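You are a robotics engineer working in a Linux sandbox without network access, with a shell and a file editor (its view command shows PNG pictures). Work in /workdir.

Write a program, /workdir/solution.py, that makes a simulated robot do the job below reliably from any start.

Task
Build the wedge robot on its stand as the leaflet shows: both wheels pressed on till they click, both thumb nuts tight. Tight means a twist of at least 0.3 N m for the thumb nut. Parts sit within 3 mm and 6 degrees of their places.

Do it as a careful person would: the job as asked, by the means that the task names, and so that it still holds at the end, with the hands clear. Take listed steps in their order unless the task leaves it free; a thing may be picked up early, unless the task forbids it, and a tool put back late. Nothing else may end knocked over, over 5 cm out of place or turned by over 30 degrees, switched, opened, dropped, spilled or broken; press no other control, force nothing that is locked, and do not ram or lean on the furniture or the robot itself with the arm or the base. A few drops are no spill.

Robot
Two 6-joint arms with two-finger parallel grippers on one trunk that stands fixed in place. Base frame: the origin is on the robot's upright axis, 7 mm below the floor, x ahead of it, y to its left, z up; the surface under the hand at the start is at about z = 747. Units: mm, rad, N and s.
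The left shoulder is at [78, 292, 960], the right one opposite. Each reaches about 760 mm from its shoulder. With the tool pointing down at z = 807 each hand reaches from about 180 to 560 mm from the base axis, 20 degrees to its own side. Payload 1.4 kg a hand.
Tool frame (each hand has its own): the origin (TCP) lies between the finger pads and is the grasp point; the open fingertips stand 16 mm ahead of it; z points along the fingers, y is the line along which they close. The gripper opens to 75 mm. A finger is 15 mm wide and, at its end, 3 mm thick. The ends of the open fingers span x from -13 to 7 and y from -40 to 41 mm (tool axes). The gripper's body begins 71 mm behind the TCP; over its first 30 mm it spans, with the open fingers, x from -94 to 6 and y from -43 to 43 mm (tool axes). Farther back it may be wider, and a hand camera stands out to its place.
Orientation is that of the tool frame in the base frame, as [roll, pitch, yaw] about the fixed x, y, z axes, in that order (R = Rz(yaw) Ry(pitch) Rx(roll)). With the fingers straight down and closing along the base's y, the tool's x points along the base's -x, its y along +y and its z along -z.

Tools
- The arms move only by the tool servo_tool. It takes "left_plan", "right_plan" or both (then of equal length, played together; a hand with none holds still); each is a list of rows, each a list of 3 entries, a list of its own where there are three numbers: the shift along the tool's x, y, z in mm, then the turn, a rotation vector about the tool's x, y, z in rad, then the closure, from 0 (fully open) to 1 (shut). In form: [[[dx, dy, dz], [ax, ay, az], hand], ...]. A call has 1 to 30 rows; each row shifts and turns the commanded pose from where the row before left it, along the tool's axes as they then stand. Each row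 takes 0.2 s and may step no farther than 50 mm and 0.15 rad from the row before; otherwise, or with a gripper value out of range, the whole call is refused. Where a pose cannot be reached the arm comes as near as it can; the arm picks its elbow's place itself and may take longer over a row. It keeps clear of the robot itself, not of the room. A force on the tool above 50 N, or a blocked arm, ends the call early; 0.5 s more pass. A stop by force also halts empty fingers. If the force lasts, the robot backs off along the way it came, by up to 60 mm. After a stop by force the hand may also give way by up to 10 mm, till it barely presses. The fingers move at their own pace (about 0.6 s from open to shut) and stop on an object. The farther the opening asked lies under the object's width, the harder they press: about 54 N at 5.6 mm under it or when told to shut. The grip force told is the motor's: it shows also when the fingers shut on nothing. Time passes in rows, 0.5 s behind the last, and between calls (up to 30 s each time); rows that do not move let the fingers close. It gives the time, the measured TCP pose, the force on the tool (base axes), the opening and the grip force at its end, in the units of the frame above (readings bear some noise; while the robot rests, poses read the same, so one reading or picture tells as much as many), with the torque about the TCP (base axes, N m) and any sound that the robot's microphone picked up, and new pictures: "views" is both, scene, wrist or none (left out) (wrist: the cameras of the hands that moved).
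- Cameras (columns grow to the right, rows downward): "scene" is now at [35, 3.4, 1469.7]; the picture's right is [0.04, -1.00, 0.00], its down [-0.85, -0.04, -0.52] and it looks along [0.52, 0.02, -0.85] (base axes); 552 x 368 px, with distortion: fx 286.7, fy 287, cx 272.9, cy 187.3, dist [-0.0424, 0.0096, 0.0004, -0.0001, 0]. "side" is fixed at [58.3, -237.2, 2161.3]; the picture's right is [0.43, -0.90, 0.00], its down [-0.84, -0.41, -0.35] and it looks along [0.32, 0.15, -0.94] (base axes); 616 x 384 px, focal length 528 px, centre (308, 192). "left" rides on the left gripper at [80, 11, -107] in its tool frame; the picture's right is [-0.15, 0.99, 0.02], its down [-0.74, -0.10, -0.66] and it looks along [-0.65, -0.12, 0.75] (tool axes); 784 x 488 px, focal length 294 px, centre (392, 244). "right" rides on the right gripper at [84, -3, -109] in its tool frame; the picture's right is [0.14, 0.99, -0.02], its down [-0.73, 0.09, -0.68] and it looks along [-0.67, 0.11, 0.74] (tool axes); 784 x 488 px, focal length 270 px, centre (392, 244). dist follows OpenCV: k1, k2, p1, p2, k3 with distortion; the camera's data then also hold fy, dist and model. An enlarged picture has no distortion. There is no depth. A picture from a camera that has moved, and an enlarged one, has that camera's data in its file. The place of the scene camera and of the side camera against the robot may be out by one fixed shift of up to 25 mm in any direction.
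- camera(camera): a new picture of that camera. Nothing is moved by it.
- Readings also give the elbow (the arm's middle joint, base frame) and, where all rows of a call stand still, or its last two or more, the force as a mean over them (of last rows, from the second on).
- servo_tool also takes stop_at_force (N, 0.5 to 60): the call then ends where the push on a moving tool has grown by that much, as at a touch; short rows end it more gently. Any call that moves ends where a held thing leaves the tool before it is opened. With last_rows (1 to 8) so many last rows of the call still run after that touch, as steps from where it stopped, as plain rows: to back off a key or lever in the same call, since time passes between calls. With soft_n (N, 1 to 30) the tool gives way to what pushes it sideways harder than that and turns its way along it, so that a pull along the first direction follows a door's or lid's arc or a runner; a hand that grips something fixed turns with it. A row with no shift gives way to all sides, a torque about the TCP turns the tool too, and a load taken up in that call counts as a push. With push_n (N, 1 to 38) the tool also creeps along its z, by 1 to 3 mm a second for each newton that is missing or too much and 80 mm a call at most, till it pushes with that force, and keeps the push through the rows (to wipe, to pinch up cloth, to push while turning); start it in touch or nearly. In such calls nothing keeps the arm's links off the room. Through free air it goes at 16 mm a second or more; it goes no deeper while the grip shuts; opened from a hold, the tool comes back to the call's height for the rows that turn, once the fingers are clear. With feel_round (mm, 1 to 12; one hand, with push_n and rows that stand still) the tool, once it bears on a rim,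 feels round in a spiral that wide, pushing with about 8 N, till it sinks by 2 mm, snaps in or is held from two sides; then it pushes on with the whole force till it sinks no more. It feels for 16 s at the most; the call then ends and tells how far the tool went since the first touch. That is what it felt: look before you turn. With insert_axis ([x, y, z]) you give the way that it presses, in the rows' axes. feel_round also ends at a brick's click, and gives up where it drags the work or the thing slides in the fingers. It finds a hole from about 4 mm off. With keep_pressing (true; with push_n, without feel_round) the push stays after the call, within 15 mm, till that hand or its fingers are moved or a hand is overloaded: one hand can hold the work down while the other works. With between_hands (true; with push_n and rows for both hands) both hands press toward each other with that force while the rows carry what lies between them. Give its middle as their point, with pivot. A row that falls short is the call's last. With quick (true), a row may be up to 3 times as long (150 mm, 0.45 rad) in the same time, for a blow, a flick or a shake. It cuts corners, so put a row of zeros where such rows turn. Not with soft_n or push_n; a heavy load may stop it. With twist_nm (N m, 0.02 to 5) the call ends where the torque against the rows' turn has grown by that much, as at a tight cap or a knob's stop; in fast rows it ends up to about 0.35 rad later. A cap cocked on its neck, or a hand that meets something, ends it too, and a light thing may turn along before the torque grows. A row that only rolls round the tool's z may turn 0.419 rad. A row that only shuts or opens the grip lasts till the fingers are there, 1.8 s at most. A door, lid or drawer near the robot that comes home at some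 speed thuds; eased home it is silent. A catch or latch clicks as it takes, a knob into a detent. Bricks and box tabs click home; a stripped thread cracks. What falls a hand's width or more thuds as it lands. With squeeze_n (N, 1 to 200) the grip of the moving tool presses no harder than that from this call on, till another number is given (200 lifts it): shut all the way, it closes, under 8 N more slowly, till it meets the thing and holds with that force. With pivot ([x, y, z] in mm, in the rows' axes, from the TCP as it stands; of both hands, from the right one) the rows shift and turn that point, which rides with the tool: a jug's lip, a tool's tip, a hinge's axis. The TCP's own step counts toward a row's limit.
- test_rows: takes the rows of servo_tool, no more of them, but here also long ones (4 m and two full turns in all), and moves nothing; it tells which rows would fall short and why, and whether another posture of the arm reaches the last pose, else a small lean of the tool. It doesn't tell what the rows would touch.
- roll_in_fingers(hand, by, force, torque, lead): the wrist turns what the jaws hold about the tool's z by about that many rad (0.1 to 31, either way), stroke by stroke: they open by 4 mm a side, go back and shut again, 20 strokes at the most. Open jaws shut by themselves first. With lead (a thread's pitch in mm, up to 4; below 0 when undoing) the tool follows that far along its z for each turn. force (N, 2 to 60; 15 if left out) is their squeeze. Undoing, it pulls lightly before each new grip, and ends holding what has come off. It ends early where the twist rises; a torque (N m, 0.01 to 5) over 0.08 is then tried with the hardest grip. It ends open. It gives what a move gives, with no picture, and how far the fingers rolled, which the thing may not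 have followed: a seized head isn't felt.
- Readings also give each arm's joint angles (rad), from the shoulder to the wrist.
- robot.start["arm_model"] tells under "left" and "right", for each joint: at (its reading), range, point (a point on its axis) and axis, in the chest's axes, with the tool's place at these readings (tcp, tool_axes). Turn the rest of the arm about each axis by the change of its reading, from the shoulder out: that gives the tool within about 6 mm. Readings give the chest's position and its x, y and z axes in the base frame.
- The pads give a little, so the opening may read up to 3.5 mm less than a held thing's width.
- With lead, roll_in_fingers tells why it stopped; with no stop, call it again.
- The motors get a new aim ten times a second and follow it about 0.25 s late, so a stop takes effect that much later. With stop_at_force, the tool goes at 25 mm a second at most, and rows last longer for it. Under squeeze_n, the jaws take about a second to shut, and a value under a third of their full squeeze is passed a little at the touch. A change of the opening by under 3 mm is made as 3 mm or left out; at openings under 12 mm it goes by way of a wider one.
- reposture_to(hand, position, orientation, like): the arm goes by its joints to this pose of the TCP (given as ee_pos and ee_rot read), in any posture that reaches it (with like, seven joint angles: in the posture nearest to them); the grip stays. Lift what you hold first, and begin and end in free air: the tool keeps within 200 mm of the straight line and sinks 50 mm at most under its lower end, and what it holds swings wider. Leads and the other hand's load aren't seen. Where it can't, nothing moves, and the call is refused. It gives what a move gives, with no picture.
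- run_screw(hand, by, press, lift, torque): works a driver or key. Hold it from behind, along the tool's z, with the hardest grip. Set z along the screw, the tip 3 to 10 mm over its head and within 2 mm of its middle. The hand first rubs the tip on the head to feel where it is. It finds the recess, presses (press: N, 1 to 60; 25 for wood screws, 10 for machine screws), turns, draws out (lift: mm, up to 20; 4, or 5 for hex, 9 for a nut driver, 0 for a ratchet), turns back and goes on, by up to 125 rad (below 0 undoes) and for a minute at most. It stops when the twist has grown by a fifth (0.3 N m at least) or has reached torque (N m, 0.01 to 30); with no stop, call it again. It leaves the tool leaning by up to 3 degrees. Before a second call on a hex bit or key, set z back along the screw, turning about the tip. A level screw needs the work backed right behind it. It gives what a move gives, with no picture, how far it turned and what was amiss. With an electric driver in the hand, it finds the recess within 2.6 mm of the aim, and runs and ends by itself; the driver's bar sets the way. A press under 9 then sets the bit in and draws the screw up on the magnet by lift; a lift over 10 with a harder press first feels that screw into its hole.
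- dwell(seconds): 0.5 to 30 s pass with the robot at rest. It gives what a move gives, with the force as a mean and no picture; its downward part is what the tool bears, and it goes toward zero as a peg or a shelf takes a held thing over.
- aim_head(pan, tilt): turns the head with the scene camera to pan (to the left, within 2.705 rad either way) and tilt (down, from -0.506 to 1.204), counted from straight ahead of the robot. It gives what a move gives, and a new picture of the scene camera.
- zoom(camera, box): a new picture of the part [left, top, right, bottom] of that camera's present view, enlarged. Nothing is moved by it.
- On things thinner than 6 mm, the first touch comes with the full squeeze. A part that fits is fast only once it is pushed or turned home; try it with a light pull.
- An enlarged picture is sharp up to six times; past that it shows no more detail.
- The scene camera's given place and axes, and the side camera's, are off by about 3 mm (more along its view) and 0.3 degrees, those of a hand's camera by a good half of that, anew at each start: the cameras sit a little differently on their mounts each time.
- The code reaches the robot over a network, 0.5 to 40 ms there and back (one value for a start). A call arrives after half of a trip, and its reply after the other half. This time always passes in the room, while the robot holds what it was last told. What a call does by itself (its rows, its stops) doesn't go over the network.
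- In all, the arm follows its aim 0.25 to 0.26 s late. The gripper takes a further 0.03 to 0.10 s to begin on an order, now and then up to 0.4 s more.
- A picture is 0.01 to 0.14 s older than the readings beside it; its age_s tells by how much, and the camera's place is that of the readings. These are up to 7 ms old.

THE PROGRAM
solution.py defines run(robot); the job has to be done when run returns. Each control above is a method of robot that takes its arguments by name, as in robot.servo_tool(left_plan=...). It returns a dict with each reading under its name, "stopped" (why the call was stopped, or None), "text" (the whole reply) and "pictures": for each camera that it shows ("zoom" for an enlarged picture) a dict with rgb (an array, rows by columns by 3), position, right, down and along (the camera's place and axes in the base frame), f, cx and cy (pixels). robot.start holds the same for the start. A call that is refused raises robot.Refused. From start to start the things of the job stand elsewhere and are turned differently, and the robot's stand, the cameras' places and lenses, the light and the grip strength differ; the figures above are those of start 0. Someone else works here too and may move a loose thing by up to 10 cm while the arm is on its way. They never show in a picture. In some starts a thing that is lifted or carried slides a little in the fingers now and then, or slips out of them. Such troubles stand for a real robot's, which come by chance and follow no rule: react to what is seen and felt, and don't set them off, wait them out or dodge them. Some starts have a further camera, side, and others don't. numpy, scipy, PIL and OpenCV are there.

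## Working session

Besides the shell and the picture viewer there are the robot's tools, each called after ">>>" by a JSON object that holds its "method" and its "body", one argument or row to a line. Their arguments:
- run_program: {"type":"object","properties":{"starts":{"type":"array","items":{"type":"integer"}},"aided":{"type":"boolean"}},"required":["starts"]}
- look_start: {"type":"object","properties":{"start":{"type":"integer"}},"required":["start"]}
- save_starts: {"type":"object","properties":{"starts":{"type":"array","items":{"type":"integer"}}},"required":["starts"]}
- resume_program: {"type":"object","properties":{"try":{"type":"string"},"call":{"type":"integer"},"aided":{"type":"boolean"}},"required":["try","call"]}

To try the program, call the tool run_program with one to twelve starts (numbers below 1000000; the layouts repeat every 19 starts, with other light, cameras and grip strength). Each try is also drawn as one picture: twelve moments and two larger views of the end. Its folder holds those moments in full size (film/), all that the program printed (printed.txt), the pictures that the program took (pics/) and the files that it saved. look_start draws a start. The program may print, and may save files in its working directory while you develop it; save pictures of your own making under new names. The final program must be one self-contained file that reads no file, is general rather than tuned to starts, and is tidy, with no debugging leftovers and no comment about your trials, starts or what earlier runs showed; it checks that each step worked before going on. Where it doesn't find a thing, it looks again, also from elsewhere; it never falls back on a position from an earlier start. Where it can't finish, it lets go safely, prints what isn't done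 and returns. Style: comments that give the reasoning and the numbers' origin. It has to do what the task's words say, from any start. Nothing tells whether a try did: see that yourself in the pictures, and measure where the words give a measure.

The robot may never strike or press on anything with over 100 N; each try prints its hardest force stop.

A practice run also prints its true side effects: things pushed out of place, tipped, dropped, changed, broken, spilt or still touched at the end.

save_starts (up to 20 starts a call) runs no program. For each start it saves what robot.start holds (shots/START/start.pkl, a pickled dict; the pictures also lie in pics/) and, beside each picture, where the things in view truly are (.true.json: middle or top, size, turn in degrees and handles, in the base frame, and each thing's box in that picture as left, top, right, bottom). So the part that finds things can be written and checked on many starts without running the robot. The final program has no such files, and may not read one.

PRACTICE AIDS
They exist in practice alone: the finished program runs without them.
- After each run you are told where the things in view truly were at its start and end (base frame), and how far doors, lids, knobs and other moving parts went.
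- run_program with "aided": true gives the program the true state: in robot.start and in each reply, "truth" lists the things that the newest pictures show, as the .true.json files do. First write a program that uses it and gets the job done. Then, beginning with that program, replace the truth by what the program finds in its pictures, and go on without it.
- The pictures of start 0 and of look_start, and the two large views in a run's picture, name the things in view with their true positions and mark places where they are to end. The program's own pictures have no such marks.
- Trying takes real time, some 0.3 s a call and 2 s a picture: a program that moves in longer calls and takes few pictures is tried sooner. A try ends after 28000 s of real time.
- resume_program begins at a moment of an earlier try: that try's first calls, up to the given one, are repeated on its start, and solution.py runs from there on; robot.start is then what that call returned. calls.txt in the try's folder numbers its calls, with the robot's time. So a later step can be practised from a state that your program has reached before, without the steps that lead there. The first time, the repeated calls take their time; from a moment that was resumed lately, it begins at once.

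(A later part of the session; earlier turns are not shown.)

```bash
cd /workdir && cat src/j_route.py src/k_hands.py src/l_build.py
```

```text
# -------------------------------------------------------- choosing grips

class Move:
    """One carry: the part's pose at both ends, among those that look alike, and how it is held."""

    def __init__(self, arm, grip, start, goal, last):
        self.arm, self.grip, self.last = arm, grip, last
        (_, self.start, self.opening), self.goal = start, goal[1]
        self.cost = start[0] + goal[0] + grip.cost


class Router:
    """Finds a grip that fits both where a part lies and at its seat, else a place to set it down and grip anew."""

    def __init__(self, bench, finder):
        self.bench, self.finder = bench, finder

    def holds(self, part, T, spares=(22, 10)):
        """For each arm and grip that can hold the part at T: the cost, the part's pose and the fingers' opening."""
        best = {}
        for t, grip in product(part.kind.turns, part.kind.grips):
            tool = T @ t @ grip.T
            if tool[2, 2] > -.6:
                continue
            rooms = {arm: min(arm.room(tool), arm.room(shift(0, 0, 25) @ tool)) for arm in self.bench.rig.arms}
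            if max(rooms.values()) < .03:
                continue
            for spare in spares:
                opening = min(OPENING, grip.width + spare)
                crowding = self.bench.crowding(tool, opening, part)
                if crowding is None:
                    continue
                for arm, room in rooms.items():
                    cost = crowding + .3 / max(room, 1e-3) + (spares[0] - spare) / 8 + 8 * tool[2, 1] ** 2
                    if room > .03 and cost < best.get((arm, grip), [np.inf])[0]:
                        best[arm, grip] = cost, T @ t, opening
                if crowding < 1.5:
                    break
        return best

    def starts(self, part):
        """The holds where it lies. Out of their reach it is taken askew, and the closing pads right it."""
        holds = self.holds(part, part.T)
        for angle, arm in product((.15, .3), self.bench.rig.arms):
            axis = unit(np.cross(part.middle - arm.foot, EZ))
            holds = holds or self.holds(part, about(part.middle, angle * axis) @ part.T)
            holds = holds or self.holds(part, about(part.middle, -angle * axis) @ part.T)
        return holds

    @staticmethod
    def link(starts, goals, last=False):
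        moves = [Move(*key, start, goals[key], last) for key, start in starts.items() if key in goals]
        return min(moves, key=lambda move: move.cost, default=None)

    def free_spot(self, part, arm, distance):
        """A bare place on the board with room round it, at about this distance from an arm."""
        bench, reach = self.bench, part.shape.reach
        spots = apply(bench.board, corners_of(range(-330, 331, 15), range(-110, 111, 15), [0]))
        crowd = np.min([norm((spots - apply(T, shape.middle))[:, :2], axis=1) - shape.reach
                        for shape, T in bench.things(part)], axis=0) - reach
        # Wheels and ramp will stand out from the chassis.
        crowd = np.minimum(crowd, norm((spots - apply(bench.place, (0, -25, 0)))[:, :2], axis=1) - 140 - reach)
        bare = np.array([self.finder.bare_round(spot) for spot in spots]) - .8 * reach
        merit = (np.minimum(crowd, 70) + 10 * np.minimum(crowd - 5, 0) + 10 * np.minimum(bare - 5, 0)
                 - .4 * np.abs(norm((spots - arm.foot)[:, :2], axis=1) - distance) + np.minimum(spots[:, 0] - 330, 0))
        return spots[merit.argmax()]

    def stops(self, part, rests, distances=(360,)):
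        spots = [self.free_spot(part, *choice) for choice in product(self.bench.rig.arms, distances)]
        return [self.holds(part, part.kind.lying(spot, yaw, rest), [22])
                for spot in spots for rest in rests for yaw in part.kind.yaws(rest, 30)]

    def next_move(self, part, goals):
        """The first carry of the cheapest way to one of these holds; each setting down counts 4."""
        starts = self.starts(part)
        direct = self.link(starts, goals, True)
        ways = [(direct.cost, direct)] if direct else []
        if not starts or not goals:
            raise Trouble(f'there is no room to grip the {part.kind.name}')
        if direct and direct.cost < min(cost + grip.cost for (_, grip), (cost, *_) in goals.items()) + 6:
            return direct
        usual = part.kind.rests[:1]
        for choices in ((usual,), (usual, (300, 440, 520)), (part.kind.rests, (330, 450))):
            stops = self.stops(part, *choices)
            firsts = [(stop, move) for stop in stops if (move := self.link(starts, stop))]
            lasts = [(stop, move) for stop in stops if (move := self.link(stop, goals))]
            for (here, first), (there, last) in product(firsts, lasts):
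                if here is there:
                    ways.append((first.cost + 4 + last.cost, first))
                elif middle := self.link(here, there):
                    ways.append((first.cost + 4 + middle.cost + 4 + last.cost, first))
            if ways:
                return min(ways, key=lambda way: way[0])[1]
        raise Trouble(f'no chain of grips brings the {part.kind.name} to its seat')


# ----------------------------------------------------- fetching the parts

class Fetcher:
    """Brings a part into a hand, held so that it can go to its seat."""

    def __init__(self, bench):
        self.bench = bench
        self.finder = Finder(bench)
        self.router = Router(bench, self.finder)

    def check(self, arm, part):
        """Look at a loose part from close by. If it has gone, it is forgotten and sought anew."""
        bench, kind = self.bench, part.kind
        view = arm.look(part.middle, part.shape.reach + 22)
        found = seek(view, part.shape, [part.T], belief(6, .05), 14, bench.things(part), grain=.9)
        if found.support < .75:
            found = best_of([found, self.finder.identify(kind, view, part.middle, bench.things(part))])
        if found.support < SURE + .04:
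            bench.parts.remove(part)
            self.finder.from_hand(arm, [kind])
            return False
        # A small difference lies in the cameras, and so holds for the neighbours as well.
        error = apply(found.T, part.shape.middle) - part.middle
        for other in bench.parts:
            if other is not part and other.seat is None and norm(error) < 12 and norm(other.middle - part.middle) < 130:
                other.T = shift(*error) @ other.T
        part.T = found.T
        face_wheel(part, view, bench.scale)
        return True

    def face(self, part):
        arm, T = self.bench.vantage(part.middle, lambda _, eye: abs(unit(apply(inv(part.T), eye))[0]))
        self.bench.park(arm)
        arm.closure = 0.
        self.bench.travel(arm, T)
        self.check(arm, part)

    def take(self, part, move):
        bench, arm = self.bench, move.arm
        chosen = inv(part.T) @ move.start

        def tool(height):
            T = part.T @ chosen @ move.grip.T
            return shift(*(height * unit(EZ - T[2, 1] * T[:3, 1]))) @ T

        bench.park(arm)
        arm.closure = 1 - move.opening / OPENING
        bench.travel(arm, tool(45 if arm.room(tool(45)) > 0 else 30))
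        if not self.check(arm, part):
            return False
        if arm.room(tool(0)) < -.02 or bench.clearance(apply(tool(0), hand_points(round(move.opening))), part)[0] < -1:
            return False
        arm.glide(tool(28), tool(0), step=7)
        arm.nudge(tool(0))
        hold = inv(arm.tool) @ part.T @ chosen
        arm.fingers(0)
        # The pads give by about a millimetre.
        if abs(arm.width + 1 - move.grip.width) > 4.5:
            arm.fingers(move.opening)
            arm.glide(tool(28))
            return False
        # Closing has centred the part between the pads.
        arm.held, arm.hold = part, shift(0, -(hold @ move.grip.T)[1, 3], 0) @ hold
        arm.glide(tool(20))
        return True

    def in_hand(self, arm, view, others=()):
        """Measure how the held part sits in the fingers; it may have slid or swung between the pads."""
        shape, T = arm.held.shape, arm.tool @ arm.hold
        if arm.width < 5:
            raise Trouble(f'the {arm.held.kind.name} slipped out')
        prior = belief(2.5, .05)
        found = best_of([fit([view], shape, T, prior, 2.5, others), seek(view, shape, [T], prior, 7, others, grain=.8)])
        if found.support < SURE + .05:
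            pads = apply(arm.tool, 10 * EZ)
            guesses = [shift(*(drop * EZ)) @ about(pads, angle * arm.tool[:3, 1]) @ T
                       for angle in np.arange(-.6, .61, .075) for drop in (0, -5)]
            found = best_of([found, seek(view, shape, guesses, belief(4, .1), 12, others, grain=1.)])
        if found.support < SURE - .1:
            raise Trouble(f'the {arm.held.kind.name} is not seen in the hand')
        arm.hold = inv(arm.tool) @ found.T

    def let_go(self, arm, spare=10):
        """Ease off first, so that the wound-up joints don't flick the part as the fingers open."""
        arm.send(straight(arm.aim, arm.read, 12) + [arm.read] * 2)
        arm.held.T = arm.tool @ arm.hold
        arm.held = None
        arm.fingers(arm.width + spare)
        arm.glide(shift(0, 0, 28) @ arm.tool)

    def set_down(self, arm, goal):
        part = arm.held
        self.bench.travel(arm, shift(0, 0, 18) @ goal @ inv(arm.hold))
        try:
            self.in_hand(arm, arm.look(apply(arm.tool @ arm.hold, part.shape.middle), part.shape.reach + 15))
        except Trouble as trouble:
            print(f'{trouble}; it is set down as it was gripped')
        # 7 mm too low covers the error in height, and presses with some 3 N.
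        arm.glide(*(shift(0, 0, z) @ goal @ inv(arm.hold) for z in (10, -7)), step=3)
        self.let_go(arm, 20)

    def put_aside(self, part):
        move = self.router.link(self.router.starts(part), self.router.stops(part, part.kind.rests[:1]))
        if move and self.take(part, move):
            self.set_down(move.arm, move.goal)

    def clear_way(self, kind, T):
        """Loose parts that lie where this one goes, or would be shut in by it, are put aside first."""
        for _ in range(3):
            near = [part for part in self.bench.parts if part.seat is None and part.kind is not kind
                    and min(kind.shape.gap(apply(inv(T) @ part.T, part.shape.corners) + lift * EZ - out * kind.out).min()
                            for lift in (0, 15) for out in (0, 25)) < 14]
            if near:
                self.put_aside(near[0])

    def fetch(self, kind, seat):
        """The arm that now holds a part of this kind, and the part's goal on the chassis."""
        bench = self.bench
        for _ in range(9):
            self.finder.search([kind])
            loose = [part for part in bench.parts if part.kind is kind and part.seat is None]
            if not loose:
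                raise Trouble(f'no {kind.name} is to be seen')
            part = min(loose, key=lambda part: norm(part.middle - (bench.place @ seat)[:3, 3]))
            if not part.faced:
                self.face(part)
                continue
            move = self.router.next_move(part, self.router.holds(part, bench.place @ seat, [5]))
            if not self.take(part, move):
                continue
            if move.last:
                return move.arm, inv(bench.place) @ move.goal
            self.set_down(move.arm, move.goal)
        raise Trouble(f'the {kind.name} could not be picked up')


# ------------------------------------------------------ mounting the parts

def lock(view, shape, T, others):
    """Fit something large that is known to a few millimetres."""
    prior, ray = belief(3, .012), unit(apply(T, shape.middle) - view.T[:3, 3])
    found = best_of([fit([view], shape, T, prior, 2.5, others), fit([view], shape, T, prior, 6, others)])
    if found.support < .75:
        guesses = [shift(*(ray * farther)) @ T for farther in (-4, 0, 4)]
        found = best_of([found, seek(view, shape, guesses, prior, 9, others, grain=.9)])
    return found


class Builder:
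    def __init__(self, bench):
        self.bench = bench
        self.fetcher = Fetcher(bench)

    def locate(self, view, others):
        """The chassis in a view, or None. Once the plate covers it, the plate stands for it."""
        bench = self.bench
        shape, T = bench.chassis, bench.place
        for part in bench.parts:
            if part.kind.name == 'plate' and part.seat is not None:
                shape, T = part.shape, part.T
        found = lock(view, shape, T, [thing for thing in others if thing[0] is not shape])
        return found.T @ inv(T) @ bench.place if found.support > SURE and found.length > 150 else None

    def watch(self, arm):
        """The other hand looks from the side, where the held part hides the chassis from its own hand's camera."""
        bench, part = self.bench, arm.held
        other, = (a for a in bench.rig.arms if a is not arm)
        middle = apply(bench.place, 25 * EZ)
        if norm(other.tool[:3, 3] - park_pose(other)[:3, 3]) < 50:
            busy = apply(arm.tool, hand_points(round(arm.width)))
            options = []
            for way, distance, lean in product(range(50, 131, 10), (190, 220, 250), (10, 20)):
                R = rz(other.sign * (way - 180) * DEG) @ TOOL_DOWN
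                T = pose(R @ rotv([0, -lean * DEG, 0]), middle + distance * R[:, 0] + 55 * EZ)
                points = apply(T, hand_points(OPENING))
                apart = norm(points[::3, None] - busy[::3], axis=2).min()
                if other.room(T) > .05 and min(bench.clearance(points)) > 12 and apart > 60:
                    options.append((abs(way - 90) + distance / 2 - lean + bench.behind(points), T))
            if not options:
                return None
            other.closure = 0.
            bench.travel(other, min(options, key=lambda option: option[0])[1])
        view = other.look(middle, 100)
        held = arm.tool @ arm.hold
        seen = lock(view, part.shape, held, bench.things() + [(finger_shape(round(arm.width)), arm.tool)])
        chassis = self.locate(view, bench.things() + [(part.shape, seen.T)])
        if chassis is None or seen.support < SURE:
            return None
        return held @ inv(seen.T) @ chassis

    def gauge(self, arm, goal):
        """The held part's pose against its goal. Both come from one picture, so the arm's errors drop out."""
        bench, part = self.bench, arm.held
        middle = apply(arm.tool @ arm.hold, part.shape.middle)
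        view = arm.look((2 * middle + bench.place[:3, 3]) / 3, max(65, .8 * part.shape.reach))
        self.fetcher.in_hand(arm, view, bench.things())
        chassis = self.locate(view, bench.things() + [(part.shape, arm.tool @ arm.hold)])
        if chassis is None:
            chassis = self.watch(arm)
        if chassis is not None:
            bench.move_chassis(chassis)
        return inv(bench.place @ goal) @ arm.tool @ arm.hold

    def tool_for(self, arm, goal, offset):
        return self.bench.place @ goal @ shift(*offset) @ inv(arm.hold)

    def stir(self, arm, goal, rows, depths, radii, forces):
        """Press the part toward its seat while the aim circles, as one feels a peg into its hole.

        Depth, radius and force are given at these rows and run evenly between them.
        """
        kind, seat = arm.held.kind, self.bench.place @ goal
        across = np.roll(kind.out, 1)
        point = apply(arm.hold, np.zeros(3) if kind.name == 'ramp' else kind.shape.middle)
        aims = []
        for row in range(rows[-1]):
            depth, radius, force = (np.interp(row, rows, values) for values in (depths, radii, forces))
            offset = depth * kind.out + rotv(row * np.pi / 3 * kind.out) @ across * radius
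            # A part that goes on two studs has to find its heading as well.
            twist = .005 * radius * np.sin(.45 * row) * (kind.name in ('ramp', 'plate'))
            aim = arm.aim_for(seat @ shift(*offset) @ turn(0, 0, twist) @ inv(arm.hold))
            aims.append(arm.pressing(aim, -force * seat[:3, :3] @ kind.out, point))
        arm.send(aims)
        return self.gauge(arm, goal)[:3, 3] @ kind.out

    def start(self, arm, goal):
        """Line the held part up and get it started in its seat; returns how far it has yet to go."""
        bench, kind = self.bench, arm.held.kind
        way = [(kind.entry + 5) * kind.out]
        if kind.name == 'motor':
            # The shaft goes down the wall's slot while the gearbox keeps 5 mm off the wall's top.
            way = [(-5, 0, 30), (-5, 0, 18), (-2, 0, 11)]
        bench.travel(arm, shift(0, 0, 2) @ self.tool_for(arm, goal, way[0] + 8 * kind.out))
        self.gauge(arm, goal)
        for attempt in range(5):
            arm.settle(self.tool_for(arm, goal, way[0]))
            self.gauge(arm, goal)
            if way[1:]:
                arm.glide(*(self.tool_for(arm, goal, offset) for offset in way), step=3)
            # Friction keeps the part some 3 mm inside the aim's circle.
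            near, wide = np.dot(way[-1], kind.out), 6 + attempt
            depth = self.stir(arm, goal, (3, 14, 20, 34, 50, 60),
                              (near,) + tuple(kind.entry - d for d in (0, 1, 2, 3, 4)),
                              (0, 2.5, 2.5, wide, 2, 0), (0, 0, 1.5, 1.5, 3, 4))
            if depth < kind.entry - 2.5:
                return depth
            arm.glide(*(self.tool_for(arm, goal, offset) for offset in way[::-1]))
        raise Trouble(f'the {kind.name} does not find its seat')

    def lower(self, arm, goal, depth, force):
        for _ in range(3):
            depth = self.stir(arm, goal, (0, 18, 26, 30), (depth - 3, -2, -1, 0), (2, 2.5, 1, 0), (3, 3, force, force))
            if depth < 3.5:
                break
        return depth

    def inspect(self, arm, part, goal):
        """The pose of a part against its goal, as this hand sees it after letting go."""
        bench = self.bench
        view = arm.look((2 * part.middle + bench.place[:3, 3]) / 3, max(70, part.shape.reach))
        found = lock(view, part.shape, part.T, bench.things(part))
        chassis = self.locate(view, bench.things())
        if chassis is not None:
            bench.move_chassis(chassis)
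        return inv(bench.place @ goal) @ found.T
```

```bash
cd /workdir && cat dev/harness.py dev/trace.py dev/x8.py tools/build.sh tools/sub.py tools/show.py
```

```text
# ---- development harness (never part of the final file)
import pickle, time, os, traceback
np.set_printoptions(precision=2,suppress=True,linewidth=220)
LOG=[]; TAG=['']; VIEWS=[]; BASE=[0]; TRUTH={}
_logf=open('dev.txt','w',buffering=1)
def say(*a): print(f'[{len(LOG)+BASE[0]}]',*[round(float(x),2) if isinstance(x,float) else x for x in a],file=_logf)
def six(T):
    s=as_six(T); s[3:]/=DEG; return s
_call=Rig.call
T_START=time.time(); LIMIT=[400,600]
class Halt(BaseException): pass
def _logged(self,name,**k):
    if len(LOG)>LIMIT[0] or time.time()-T_START>LIMIT[1]: say('HALT'); raise Halt()
    r=_call(self,name,**k)
    LOG.append(dict(name=name,tag=TAG[0],args=k,state={a:b for a,b in self.state.items() if a not in('pictures','text','truth')},truth=r.get('truth'),text=r['text'],aim={a.side:a.aim.copy() for a in self.arms},tool={a.side:a.tool for a in self.arms}))
    if r['stopped']: say('STOP',name,r['stopped'])
    if name!='zoom':
        for l in r['text'].split('\n'):
            if l and not l.startswith(('t:','left_','right_','chest','head pan','left joints','right joints')): say('   TEXT',l[:250])
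    return r
Rig.call=_logged
_picture=Rig.picture
def _pic(self,camera,T,point,radius):
    v=_picture(self,camera,T,point,radius)
    VIEWS.append(dict(n=len(LOG)+BASE[0],tag=TAG[0],camera=camera,T=T.copy(),f=v.f,cx=v.centre[0]+.5,cy=v.centre[1]+.5,tool={a.side:a.tool for a in self.arms},width={a.side:a.width for a in self.arms},mount={a.side:a.mount for a in self.arms},truth=LOG[-1]['truth'],fits=[]))
    v.log=VIEWS[-1]
    return v
Rig.picture=_pic
_fit=fit
def fit(views,shape,T,*a,**k):
    F=_fit(views,shape,T,*a,**k)
    for v in views:
        if hasattr(v,'log'): v.log['fits'].append((getattr(shape,'name','?'),inv(v.T)@F.T,F.support,F.length))
    return F
def save(**k): pickle.dump(dict(log=LOG,views=VIEWS,**k),open('log.pkl','wb'))
def name_shapes(bench):
    bench.chassis.name='chassis'
    for k in bench.kinds: k.shape.name=k.name
def setup(robot):
    rig=Rig(robot); rig.first=robot.start; t=time.time()
    for a in rig.arms: a.swing_to(park_pose(a))
    rig.aim_head(0,1.05)
    cal=Calibration(rig,find_chassis(rig)); say('rough',six(cal.rough)); cal.run()
    say('scale',round(cal.scale*100,2),'place',six(cal.place),'time',time.time()-t,'scenefix',apply(rig.scene_fix,cal.place[:3,3])-cal.place[:3,3],six(rig.scene_fix)[3:])
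    for a in rig.arms: say(a.side,a.errors/DEG)
    say(np.array([l[3].support for l in cal.looks]),np.sqrt((cal.misses(cal.values)**2).mean(0))/[1,1,1,DEG,DEG,DEG])
    bench=Bench(rig,cal.scale,cal.place); name_shapes(bench)
    return bench
def checkpoint(bench,label):
    rig=bench.rig; n=len(LOG)+BASE[0]; say('CHECKPOINT',label,n)
    pickle.dump(dict(n=n,t=rig.state['t'],first=rig.first,lenses=rig.lenses,fix=rig.scene_fix,scale=bench.scale,place=bench.place,state=rig.state,
      parts=[(p.kind.name,p.T,None if p.seat is None else [i for i,s in enumerate(p.kind.seats) if s is p.seat][0]) for p in bench.parts],
      arms=[dict(errors=a.errors,mount=a.mount,aim=a.aim,closure=a.closure,hold=a.hold,held=None if a.held is None else bench.parts.index(a.held)) for a in rig.arms]),open(f'cp_{n}.pkl','wb'))
def restore(robot,path):
    D=pickle.load(open(path,'rb')); BASE[0]=D['n']
    class F: start=D['first']
    rig=Rig(F); rig.first=D['first']; rig.robot=robot; rig.state=robot.start if 'left_ee_pos' in robot.start else D['state']; rig.lenses=D['lenses']; rig.scene_fix=D['fix']
    bench=Bench(rig,D['scale'],D['place']); name_shapes(bench); K={k.name:k for k in bench.kinds}
    for name,T,seat in D['parts']:
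        p=Part(K[name],T); p.seat=None if seat is None else K[name].seats[seat]; bench.parts.append(p)
    for a,d in zip(rig.arms,D['arms']):
        a.__dict__.update(d); a.held=None if d['held'] is None else bench.parts[d['held']]
    return bench
def truth_parts(bench):
    bench.rig.look(); K={k.name:k for k in bench.kinds}; K['pack']=K['battery']
    for t in {(t['name'],round(t['centre'][1]/10)):t for e in LOG for t in e['truth'] or []}.values():
        k=K.get(t['name'].split()[-1])
        if 'chassis' in t['name']: say('true chassis',t['centre'],t['yaw'],t['foot_top_z'])
        if not k: continue
        yaws={'motor':(0,180),'wheel':(90,270),'ramp':(0,180)}.get(k.name,(0,))
        G=[pose(rz((t['yaw']+y)*DEG),t['centre'])@shift(*-k.shape.middle) for y in yaws]
        if len(G)>1:
            V=bench.rig.look(np.array(t['centre']),60); Fs=[seek(V,k.shape,[g],belief(4,.02),12,level=True) for g in G]; say(k.name,t['yaw'],[round(f.support,2) for f in Fs]); G=[G[np.argmax([f.support for f in Fs])]]
        bench.parts.append(Part(k,G[0]))
def fmt(x):
    if isinstance(x,np.ndarray) and x.shape==(4,4): return str(six(x).round(1))
    if isinstance(x,Fit): return f'{x.support:.2f}/{x.length:.0f}'
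    if isinstance(x,Move): return f'{x.arm.side} cost {x.cost:.1f} w {x.grip.width:.0f} open {x.opening:.0f} lean {np.arcsin(-(x.goal@x.grip.T)[2,0])/DEG:.0f} last {x.last} to {x.goal[:3,3].round()}'
    if isinstance(x,(float,np.floating)): return f'{x:.2f}'
    if isinstance(x,Part): return f'{x.kind.name}@{x.middle.round()}'
    if isinstance(x,Kind): return x.name
    if isinstance(x,Arm): return x.side
    return str(x)
def trace(cls,name,show=lambda a,r:fmt(r)):
    f=getattr(cls,name,None)
    if f is None: return
    def g(self,*a,**k):
        r=f(self,*a,**k); say(name,show(a,r)); return r
    setattr(cls,name,g)
def lastfits(n=1):
    out=[]
    for v in VIEWS[-n:]:
        b={}
        for nm,T,s,l in v['fits']:
            if s>b.get(nm,(-1,))[0]: b[nm]=(s,l)
        out+=[f'{k[:4]} {s:.2f}/{l:.0f}' for k,(s,l) in b.items()]
    return ' '.join(out)
def tr(name,near=None):
    for e in LOG[::-1][:3]:
        c=[x for x in e['truth'] or [] if name in x['name']]
        if c:
            t=min(c,key=lambda x:0 if near is None else norm(x['centre']-near)); return f"{name}{[int(x) for x in t['centre']]} y{t['yaw']:.0f} t{t['tilt']}"
    return ''
trace(Finder,'identify',lambda a,r:f'{a[0].name} {fmt(r)} {a[2].round()}')
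trace(Router,'next_move',lambda a,r:fmt(a[0])+' '+fmt(r))
trace(Fetcher,'check',lambda a,r:f'{r} {fmt(a[1])} faced {a[1].faced} {lastfits()}')
trace(Fetcher,'take',lambda a,r:f'{r} width {a[1].arm.width}')
trace(Fetcher,'set_down',lambda a,r:''); trace(Fetcher,'put_aside',lambda a,r:fmt(a[0]))
trace(Builder,'gauge',lambda a,r:f'{fmt(r)} {lastfits()} F{a[0].force.round()} {tr(a[0].held.kind.name,a[0].tool[:3,3])} {tr("chassis")}')
trace(Builder,'inspect',lambda a,r:f'{fmt(r)} {lastfits()} {tr(a[1].kind.name,a[0].tool[:3,3])} {tr("chassis")}')
def start_no(): return int(os.getcwd().split('start')[-1])
def simple(B,K,seat,force):
    bench=B.bench; B.fetcher.clear_way(K,bench.place@seat); arm,goal=B.fetcher.fetch(K,seat); part=arm.held
    B.lower(arm,goal,B.start(arm,goal),force); B.fetcher.let_go(arm); B.inspect(arm,part,goal); part.seat=seat; part.T=bench.place@goal
def wheel(B,K,seat):
    bench=B.bench; B.fetcher.clear_way(K,bench.place@seat); arm,goal=B.fetcher.fetch(K,seat); part=arm.held
    d=B.start(arm,goal); pt=arm.hold[:3,3]; f0=4
    for f in (7,11,15,20,25,30):
        G=(bench.place@goal)[:3,:3]; T=B.tool_for(arm,goal,d*EX)
        r=arm.send([arm.pressing(arm.aim_for(T),-(G[:,0]+.15*EZ)*np.interp(i,[0,5],[f0,f]),pt) for i in range(1,10)]); f0=f
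        d=B.gauge(arm,goal)[0,3]; say('press',f,tr('motor',T[:3,3]))
        if 'click' in r['text']: break
    B.fetcher.let_go(arm,16); B.inspect(arm,part,goal); part.seat=seat; say(tr('motor',T[:3,3]))
def nut(B,K,seat):
    bench=B.bench; arm,goal=B.fetcher.fetch(K,seat); part=arm.held
    bench.travel(arm,B.tool_for(arm,goal,26*EZ)); B.gauge(arm,goal); arm.settle(B.tool_for(arm,goal,(K.entry+5)*EZ)); B.gauge(arm,goal); e=K.entry
    h=B.stir(arm,goal,(3,14,20,34,50,60),(e+5,e,e-1,e-2,e-3,e-3),(0,2.5,2.5,6,2,0),(0,0,1.5,1.5,3,3))
    def tool(y,h): return bench.place@goal@shift(0,0,h)@turn(0,0,y*DEG)@inv(arm.hold)
    def ok(y): return arm.room(tool(y,0))>.05 and bench.crowding(tool(y,3),36,part) is not None
    lo=hi=0
    while ok(lo-10) and lo>-230: lo-=10
    while ok(hi+10) and hi<230: hi+=10
    say('range',lo,hi); y=0; total=0; S=bench.rig
    for n in range(24):
        aims=[arm.pressing(arm.aim_for(tool(a,h-.5)),-3*EZ,arm.hold[:3,3]) for a in list(np.linspace(y,lo,int((y-lo)/7.5)+2))+[lo]]
        stopped=None
        try: stopped=arm.send(aims,twist_nm=.3)['stopped']
        except Trouble: stopped=True
        total+=y-lo; rel=B.gauge(arm,goal); h=rel[2,3]; say('turned',total,'torque',S.state[arm.side+'_torque'],S.state.get(arm.side+'_mean torque'),'lag',six(inv(arm.read)@arm.aim),arm.width)
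        if stopped: break
        arm.send([arm.read]*2); arm.fingers(37); y=lo+min(180,(hi-lo)//60*60)
        arm.follow([tool(a,h) for a in list(np.linspace(lo,y,int((y-lo)/7.5)+2))+[y]]); arm.fingers(0)
    base=arm.read
    for tq in (0,.2,.4,.6,.8,1,1.3,1.6,2,2.5,0):
        arm.send([arm.pressing(base,-2*EZ,arm.hold[:3,3],-1000*tq*EZ)]*5); say('tq',tq,S.state[arm.side+'_torque'],'moved',six(inv(base)@arm.read),arm.width,[k for k in S.state if 'mean' in k]); B.gauge(arm,goal)
    B.fetcher.let_go(arm); B.inspect(arm,part,goal); part.seat=seat
def run(robot):
    try:
        bench=setup(robot); B=Builder(bench); K=bench.kinds; B.fetcher.finder.search(K)
        if start_no() in(4,21):
            for i in(1,0): simple(B,K[0],K[0].seats[i],10); wheel(B,K[1],K[1].seats[i])
        else:
            simple(B,K[4],K[4].seats[0],4); simple(B,K[5],K[5].seats[0],4); nut(B,K[6],K[6].seats[0])
    except (Exception,Halt): say(traceback.format_exc()[-600:])
    finally: save(place=bench.place,scale=bench.scale)
#!/bin/bash
# build.sh [experiment files...]
cd /workdir; cat src/*.py > solution.py
if [ $# -gt 0 ]; then cat dev/harness.py "$@" >> solution.py; fi
python3 -m py_compile solution.py
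def sub(f,a,b):
    f='/workdir/src/'+f if '/' not in f else f
    s=open(f).read(); assert s.count(a)==1,(f,a,s.count(a)); open(f,'w').write(s.replace(a,b,1))
# show.py run n1 n2 ... : pictures of these calls with the last fit of each shape
exec(open('/workdir/tools/lib.py').read())
D=load(sys.argv[1]); sh={k.name:k.shape for k in kit(D['scale'])}; sh['chassis']=chassis_shape(D['scale'])
args=[a for a in sys.argv[2:] if '=' not in a]; opt=dict(a.split('=') for a in sys.argv[2:] if '=' in a); ims=[]; lab=[]
for a in args:
    lo,hi=(list(map(int,a.split('-')))*2)[:2] if '-' in a else (int(a),int(a))
    for v in D['views']:
        if lo<=v['n']<=hi:
            V=view_of(v); best={}
            for n,T,s,l in v['fits']:
                if n in sh and (n not in best or s>best[n][1]-float(opt.get('tol',.05))): best[n]=(T,s,l)
            if v['camera']!='scene':
                for c in finger_shape(round(v['width'][v['camera']])).hulls+[PALM]: V.cover(apply(v['tool'][v['camera']],c),2)
            ims.append(V.rgb if 'raw' in opt else draw(V,[(sh[n],V.T@b[0]) for n,b in best.items()])); lab.append(f"{v['n']} {v['camera']} "+' '.join(f'{n} {b[1]:.2f}/{b[2]:.0f}' for n,b in best.items()))
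sheet(ims,opt.get('out','/workdir/tmp/a.png'),min(len(ims),int(opt.get('cols',3))),float(opt.get('s',.75)),lab)
```

```bash
cd /workdir && tail -n +6 runs/017_start18/dev.txt | sed 's/  */ /g' | cut -c1-170 | head -50
```

```text
[45] identify ramp 0.88/1249 [550. 299. 770.]
[45] identify plate 0.13/632 [550. 299. 770.]
[46] identify plate 0.89/1186 [ 438. -357. 770.]
[47] identify battery 0.40/296 [ 292. -122. 770.]
[47] identify nut 0.98/206 [ 292. -122. 770.]
[48] identify battery 0.41/138 [291. 13. 770.]
[48] identify nut 0.98/206 [291. 13. 770.]
[49] identify battery 0.99/283 [369. 194. 770.]
[50] identify receiver 0.97/166 [273. -87. 770.]
[51] identify wheel 1.00/219 [ 290. -208. 770.]
[52] identify wheel 1.00/220 [314. 176. 770.]
[53] identify motor 0.75/216 [ 357. -148. 770.]
[54] identify motor 0.72/220 [396. 129. 770.]
[54] put_aside nut@[297. 14. 756.]
[54] put_aside nut@[297. 14. 756.]
[54] put_aside nut@[297. 14. 756.]
[54] next_move ramp@[545. 284. 771.] left cost 5.1 w 13 open 35 lean 5 last True to [334. -9. 803.]
[57] check True ramp@[544. 284. 771.] faced True ramp 0.87/1160
[62] take True width 12.2
[64] gauge [-1.4 1.2 42.5 -0.3 0.1 0.6] ramp 0.75/835 chas 0.83/214 F[ 2. -2. -1.] ramp[316, -6, 830] y-93 t1 chassis[397, -13, 797] y-94 t0
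[66] gauge [-1.1 -0.8 28.1 -0.6 0.2 0.3] ramp 0.74/835 chas 0.84/204 F[ 0. -0. -1.] ramp[313, -6, 816] y-94 t1 chassis[397, -13, 797] y-94 t0
[69] gauge [ 0.4 1. 19.1 -0.5 0.1 1.1] ramp 0.77/825 chas 0.77/194 F[-0. 0. 0.] ramp[313, -6, 807] y-94 t1 chassis[395, -13, 797] y-95 t0
[73] gauge [ 3.8 1.8 17.6 -4.8 0.7 -1.4] ramp 0.85/621 chas 0.72/1626 F[-2. -1. 8.] ramp[311, -6, 804] y-96 t1 chassis[394, -12, 802] y-95 t6
[75] gauge [-0. 2. 4. 1.5 1.3 0. ] ramp 0.78/772 chas 0.72/255 F[ 1. -2. 6.] ramp[310, -4, 789] y-96 t6 chassis[392, -13, 800] y-96 t4
[77] gauge [-0.2 1.1 3.8 1.4 -0.8 0.1] ramp 0.81/747 chas 0.72/253 F[0. 0. 4.] ramp[310, -5, 789] y-96 t4 chassis[393, -13, 799] y-96 t2
[81] inspect [-0. 1.3 1.3 0.6 -0. 0.1] ramp 0.81/1073 chas 0.63/518 ramp[311, -5, 788] y-96 t1 chassis[393, -13, 797] y-96 t0
[81] next_move plate@[ 439. -361. 765.] right cost 1.6 w 12 open 34 lean 5 last True to [387. -14. 804.]
[85] check True plate@[ 435. -364. 764.] faced True plat 0.94/967
[90] take True width 12.4
[95] gauge [-4.2 2.8 31.6 -1.7 -0.1 -0.8] plat 0.78/713 chas 0.72/1269 F[ 0. -1. -0.] plate[390, -15, 845] y-96 t2 chassis[393, -13, 797] y-96 t0
[97] gauge [-4.1 9.9 20.3 2.9 -0.4 0.2] plat 0.94/774 chas 0.84/156 F[ 1. 1. -1.] plate[392, -10, 829] y-95 t0 chassis[393, -13, 797] y-96 t0
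[101] gauge [ 0.1 3.9 17.6 1.2 -0.3 -0.2] plat 0.77/718 chas 0.52/669 F[1. 2. 7.] plate[398, -7, 828] y-96 t1 chassis[393, -13, 797] y-96 t0
[104] gauge [-1. 7.7 15.1 2.7 -0.1 0. ] plat 0.94/776 chas 0.85/150 F[-1. -1. -1.] plate[401, -7, 830] y-95 t2 chassis[393, -13, 797] y-96 t0
[108] gauge [-0.9 -0.1 6.8 -0.4 0.2 -0.2] plat 0.80/689 chas 0.37/489 F[-1. -0. 1.] plate[409, -7, 823] y-96 t6 chassis[391, -13, 797] y-95 t0
[111] gauge [ 1.2 -2.1 5.3 -1.1 0.1 -0.3] plat 0.81/690 chas 0.33/441 F[-4. -4. 5.] plate[412, -6, 822] y-96 t6 chassis[393, -13, 797] y-95 t0
[114] gauge [ 0.6 -3.4 5.3 -1.3 0.1 -0.2] plat 0.82/680 chas 0.32/389 F[-0. -1. 6.] plate[412, -6, 822] y-96 t7 chassis[393, -13, 797] y-95 t0
[117] gauge [ 0.6 -3.7 5.3 -1.3 0.1 -0.3] plat 0.81/679 chas 0.32/426 F[-1. 1. 5.] plate[412, -6, 822] y-96 t7 chassis[393, -13, 797] y-95 t0
[121] inspect [ 0.4 -4.7 6. -2.3 -0.2 -0.1] plat 0.97/897 chas 0.50/126 plate[413, -6, 822] y-95 t7 chassis[393, -13, 797] y-95 t0
[121] ~~~^^^^^^^^^^^^^^^^^^^^^^
 File "solution.py", line 1909, in nut
 bench=B.bench; arm,goal=B.fetcher.fetch(K,seat); part=arm.held
 ~~~~~~~~~~~~~~~^^^^^^^^
 File "solution.py", line 1646, in fetch
 move = self.router.next_move(part, self.router.holds(part, bench.place @ seat, [5]))
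 File "solution.py", line 1872, in g
 r=f(self,*a,**k); say(name,show(a,r)); return r
 File "solution.py", line 1501, in next_move
 raise Trouble(f'there is no room to grip the {part.kind.name}')
<run_path>.Trouble: there is no room to grip the nut
```

```bash
cd /workdir && grep -v identify runs/017_start4/dev.txt | tail -n +6 | sed 's/  */ /g' | cut -c1-170 | head -20
```

```text
[54] next_move motor@[ 414. -167. 748.] right cost 3.5 w 22 open 44 lean 5 last True to [462. -72. 778.]
[56] check True motor@[ 411. -167. 751.] faced True moto 0.91/220
[60] take True width 20.6
[62] gauge [-3.1 1.3 43.6 0.1 0.1 -0.5] moto 0.91/139 chas 0.86/1583 F[1. 0. 1.] motor[472, -59, 822] y17 t90 chassis[439, -9, 784] y-92 t0
[64] gauge [-5.9 -1.8 28.6 1.2 0.2 0.2] moto 0.91/139 chas 0.86/1471 F[ 1. 1. -0.] motor[469, -56, 808] y-137 t90 chassis[439, -9, 784] y-92 t0
[68] gauge [-0.8 0.1 0.6 -0.7 0. 0.1] moto 0.84/113 chas 0.82/1171 F[1. 1. 2.] motor[470, -62, 780] y-178 t90 chassis[438, -9, 784] y-92 t0
[70] gauge [-0.7 0.1 0.3 -0.5 0.1 0. ] moto 0.83/111 chas 0.83/1176 F[-0. 1. 10.] motor[470, -62, 779] y177 t90 chassis[438, -9, 784] y-92 t0
[74] inspect [-0.4 0.2 0.8 -1.4 -0.3 0.1] moto 0.85/185 chas 0.83/1466 motor[470, -62, 779] y177 t90 chassis[438, -9, 784] y-92 t0
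[76] check True wheel@[ 322. -203. 766.] faced True whee 0.90/277
[76] next_move wheel@[ 322. -203. 766.] right cost 5.2 w 47 open 69 lean -10 last True to [460. -87. 778.]
[78] check True wheel@[ 321. -201. 768.] faced True whee 0.98/217
[82] take True width 45.6
[85] gauge [24.1 1.4 6.5 1. 0.4 0.5] whee 0.99/206 chas 0.86/635 F[-0. -0. 0.] wheel[471, -114, 783] y-176 t90 chassis[438, -9, 784] y-92 t0
[87] gauge [17.8 1. 1.1 0.2 0.2 -0.2] whee 0.99/191 chas 0.84/790 F[-0. -0. -0.] wheel[470, -107, 779] y-170 t89 chassis[438, -9, 784] y-92 t0
[90] gauge [ 1.2 -1.2 -0. 0.4 2.7 -1. ] whee 0.99/77 chas 0.86/967 F[-2. -2. -0.] wheel[470, -88, 779] y158 t91 chassis[438, -8, 785] y-90 t0
[92] gauge [ 0.4 -0. -0.2 -0.6 1.2 -0.6] whee 0.99/63 chas 0.85/989 F[ 2. -6. 0.] wheel[471, -87, 778] y-180 t90 chassis[438, -7, 784] y-90 t0
[92] press 7 motor[472, -58, 778] y-173 t90
[97] gauge [-21.9 0.1 2.4 0.8 0.9 1.5] whee 0.50/165 chas 0.46/1564 F[-1. -5. -1.] wheel[472, -64, 780] y177 t90 chassis[437, 16, 784] y-89 t0
[97] press 11 motor[471, -35, 779] y-63 t88
[100] gauge [-61.2 -0.8 3.1 1.9 5. 3. ] whee 0.41/207 chas 0.20/1515 F[-1. -6. -1.] wheel[471, -25, 780] y108 t95 chassis[435, 55, 786] y-89 t1
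```

```bash
cd /workdir && python3 tools/show.py 017_start18 91-101 cols=3 s=.7
```

```text
(no output)
```

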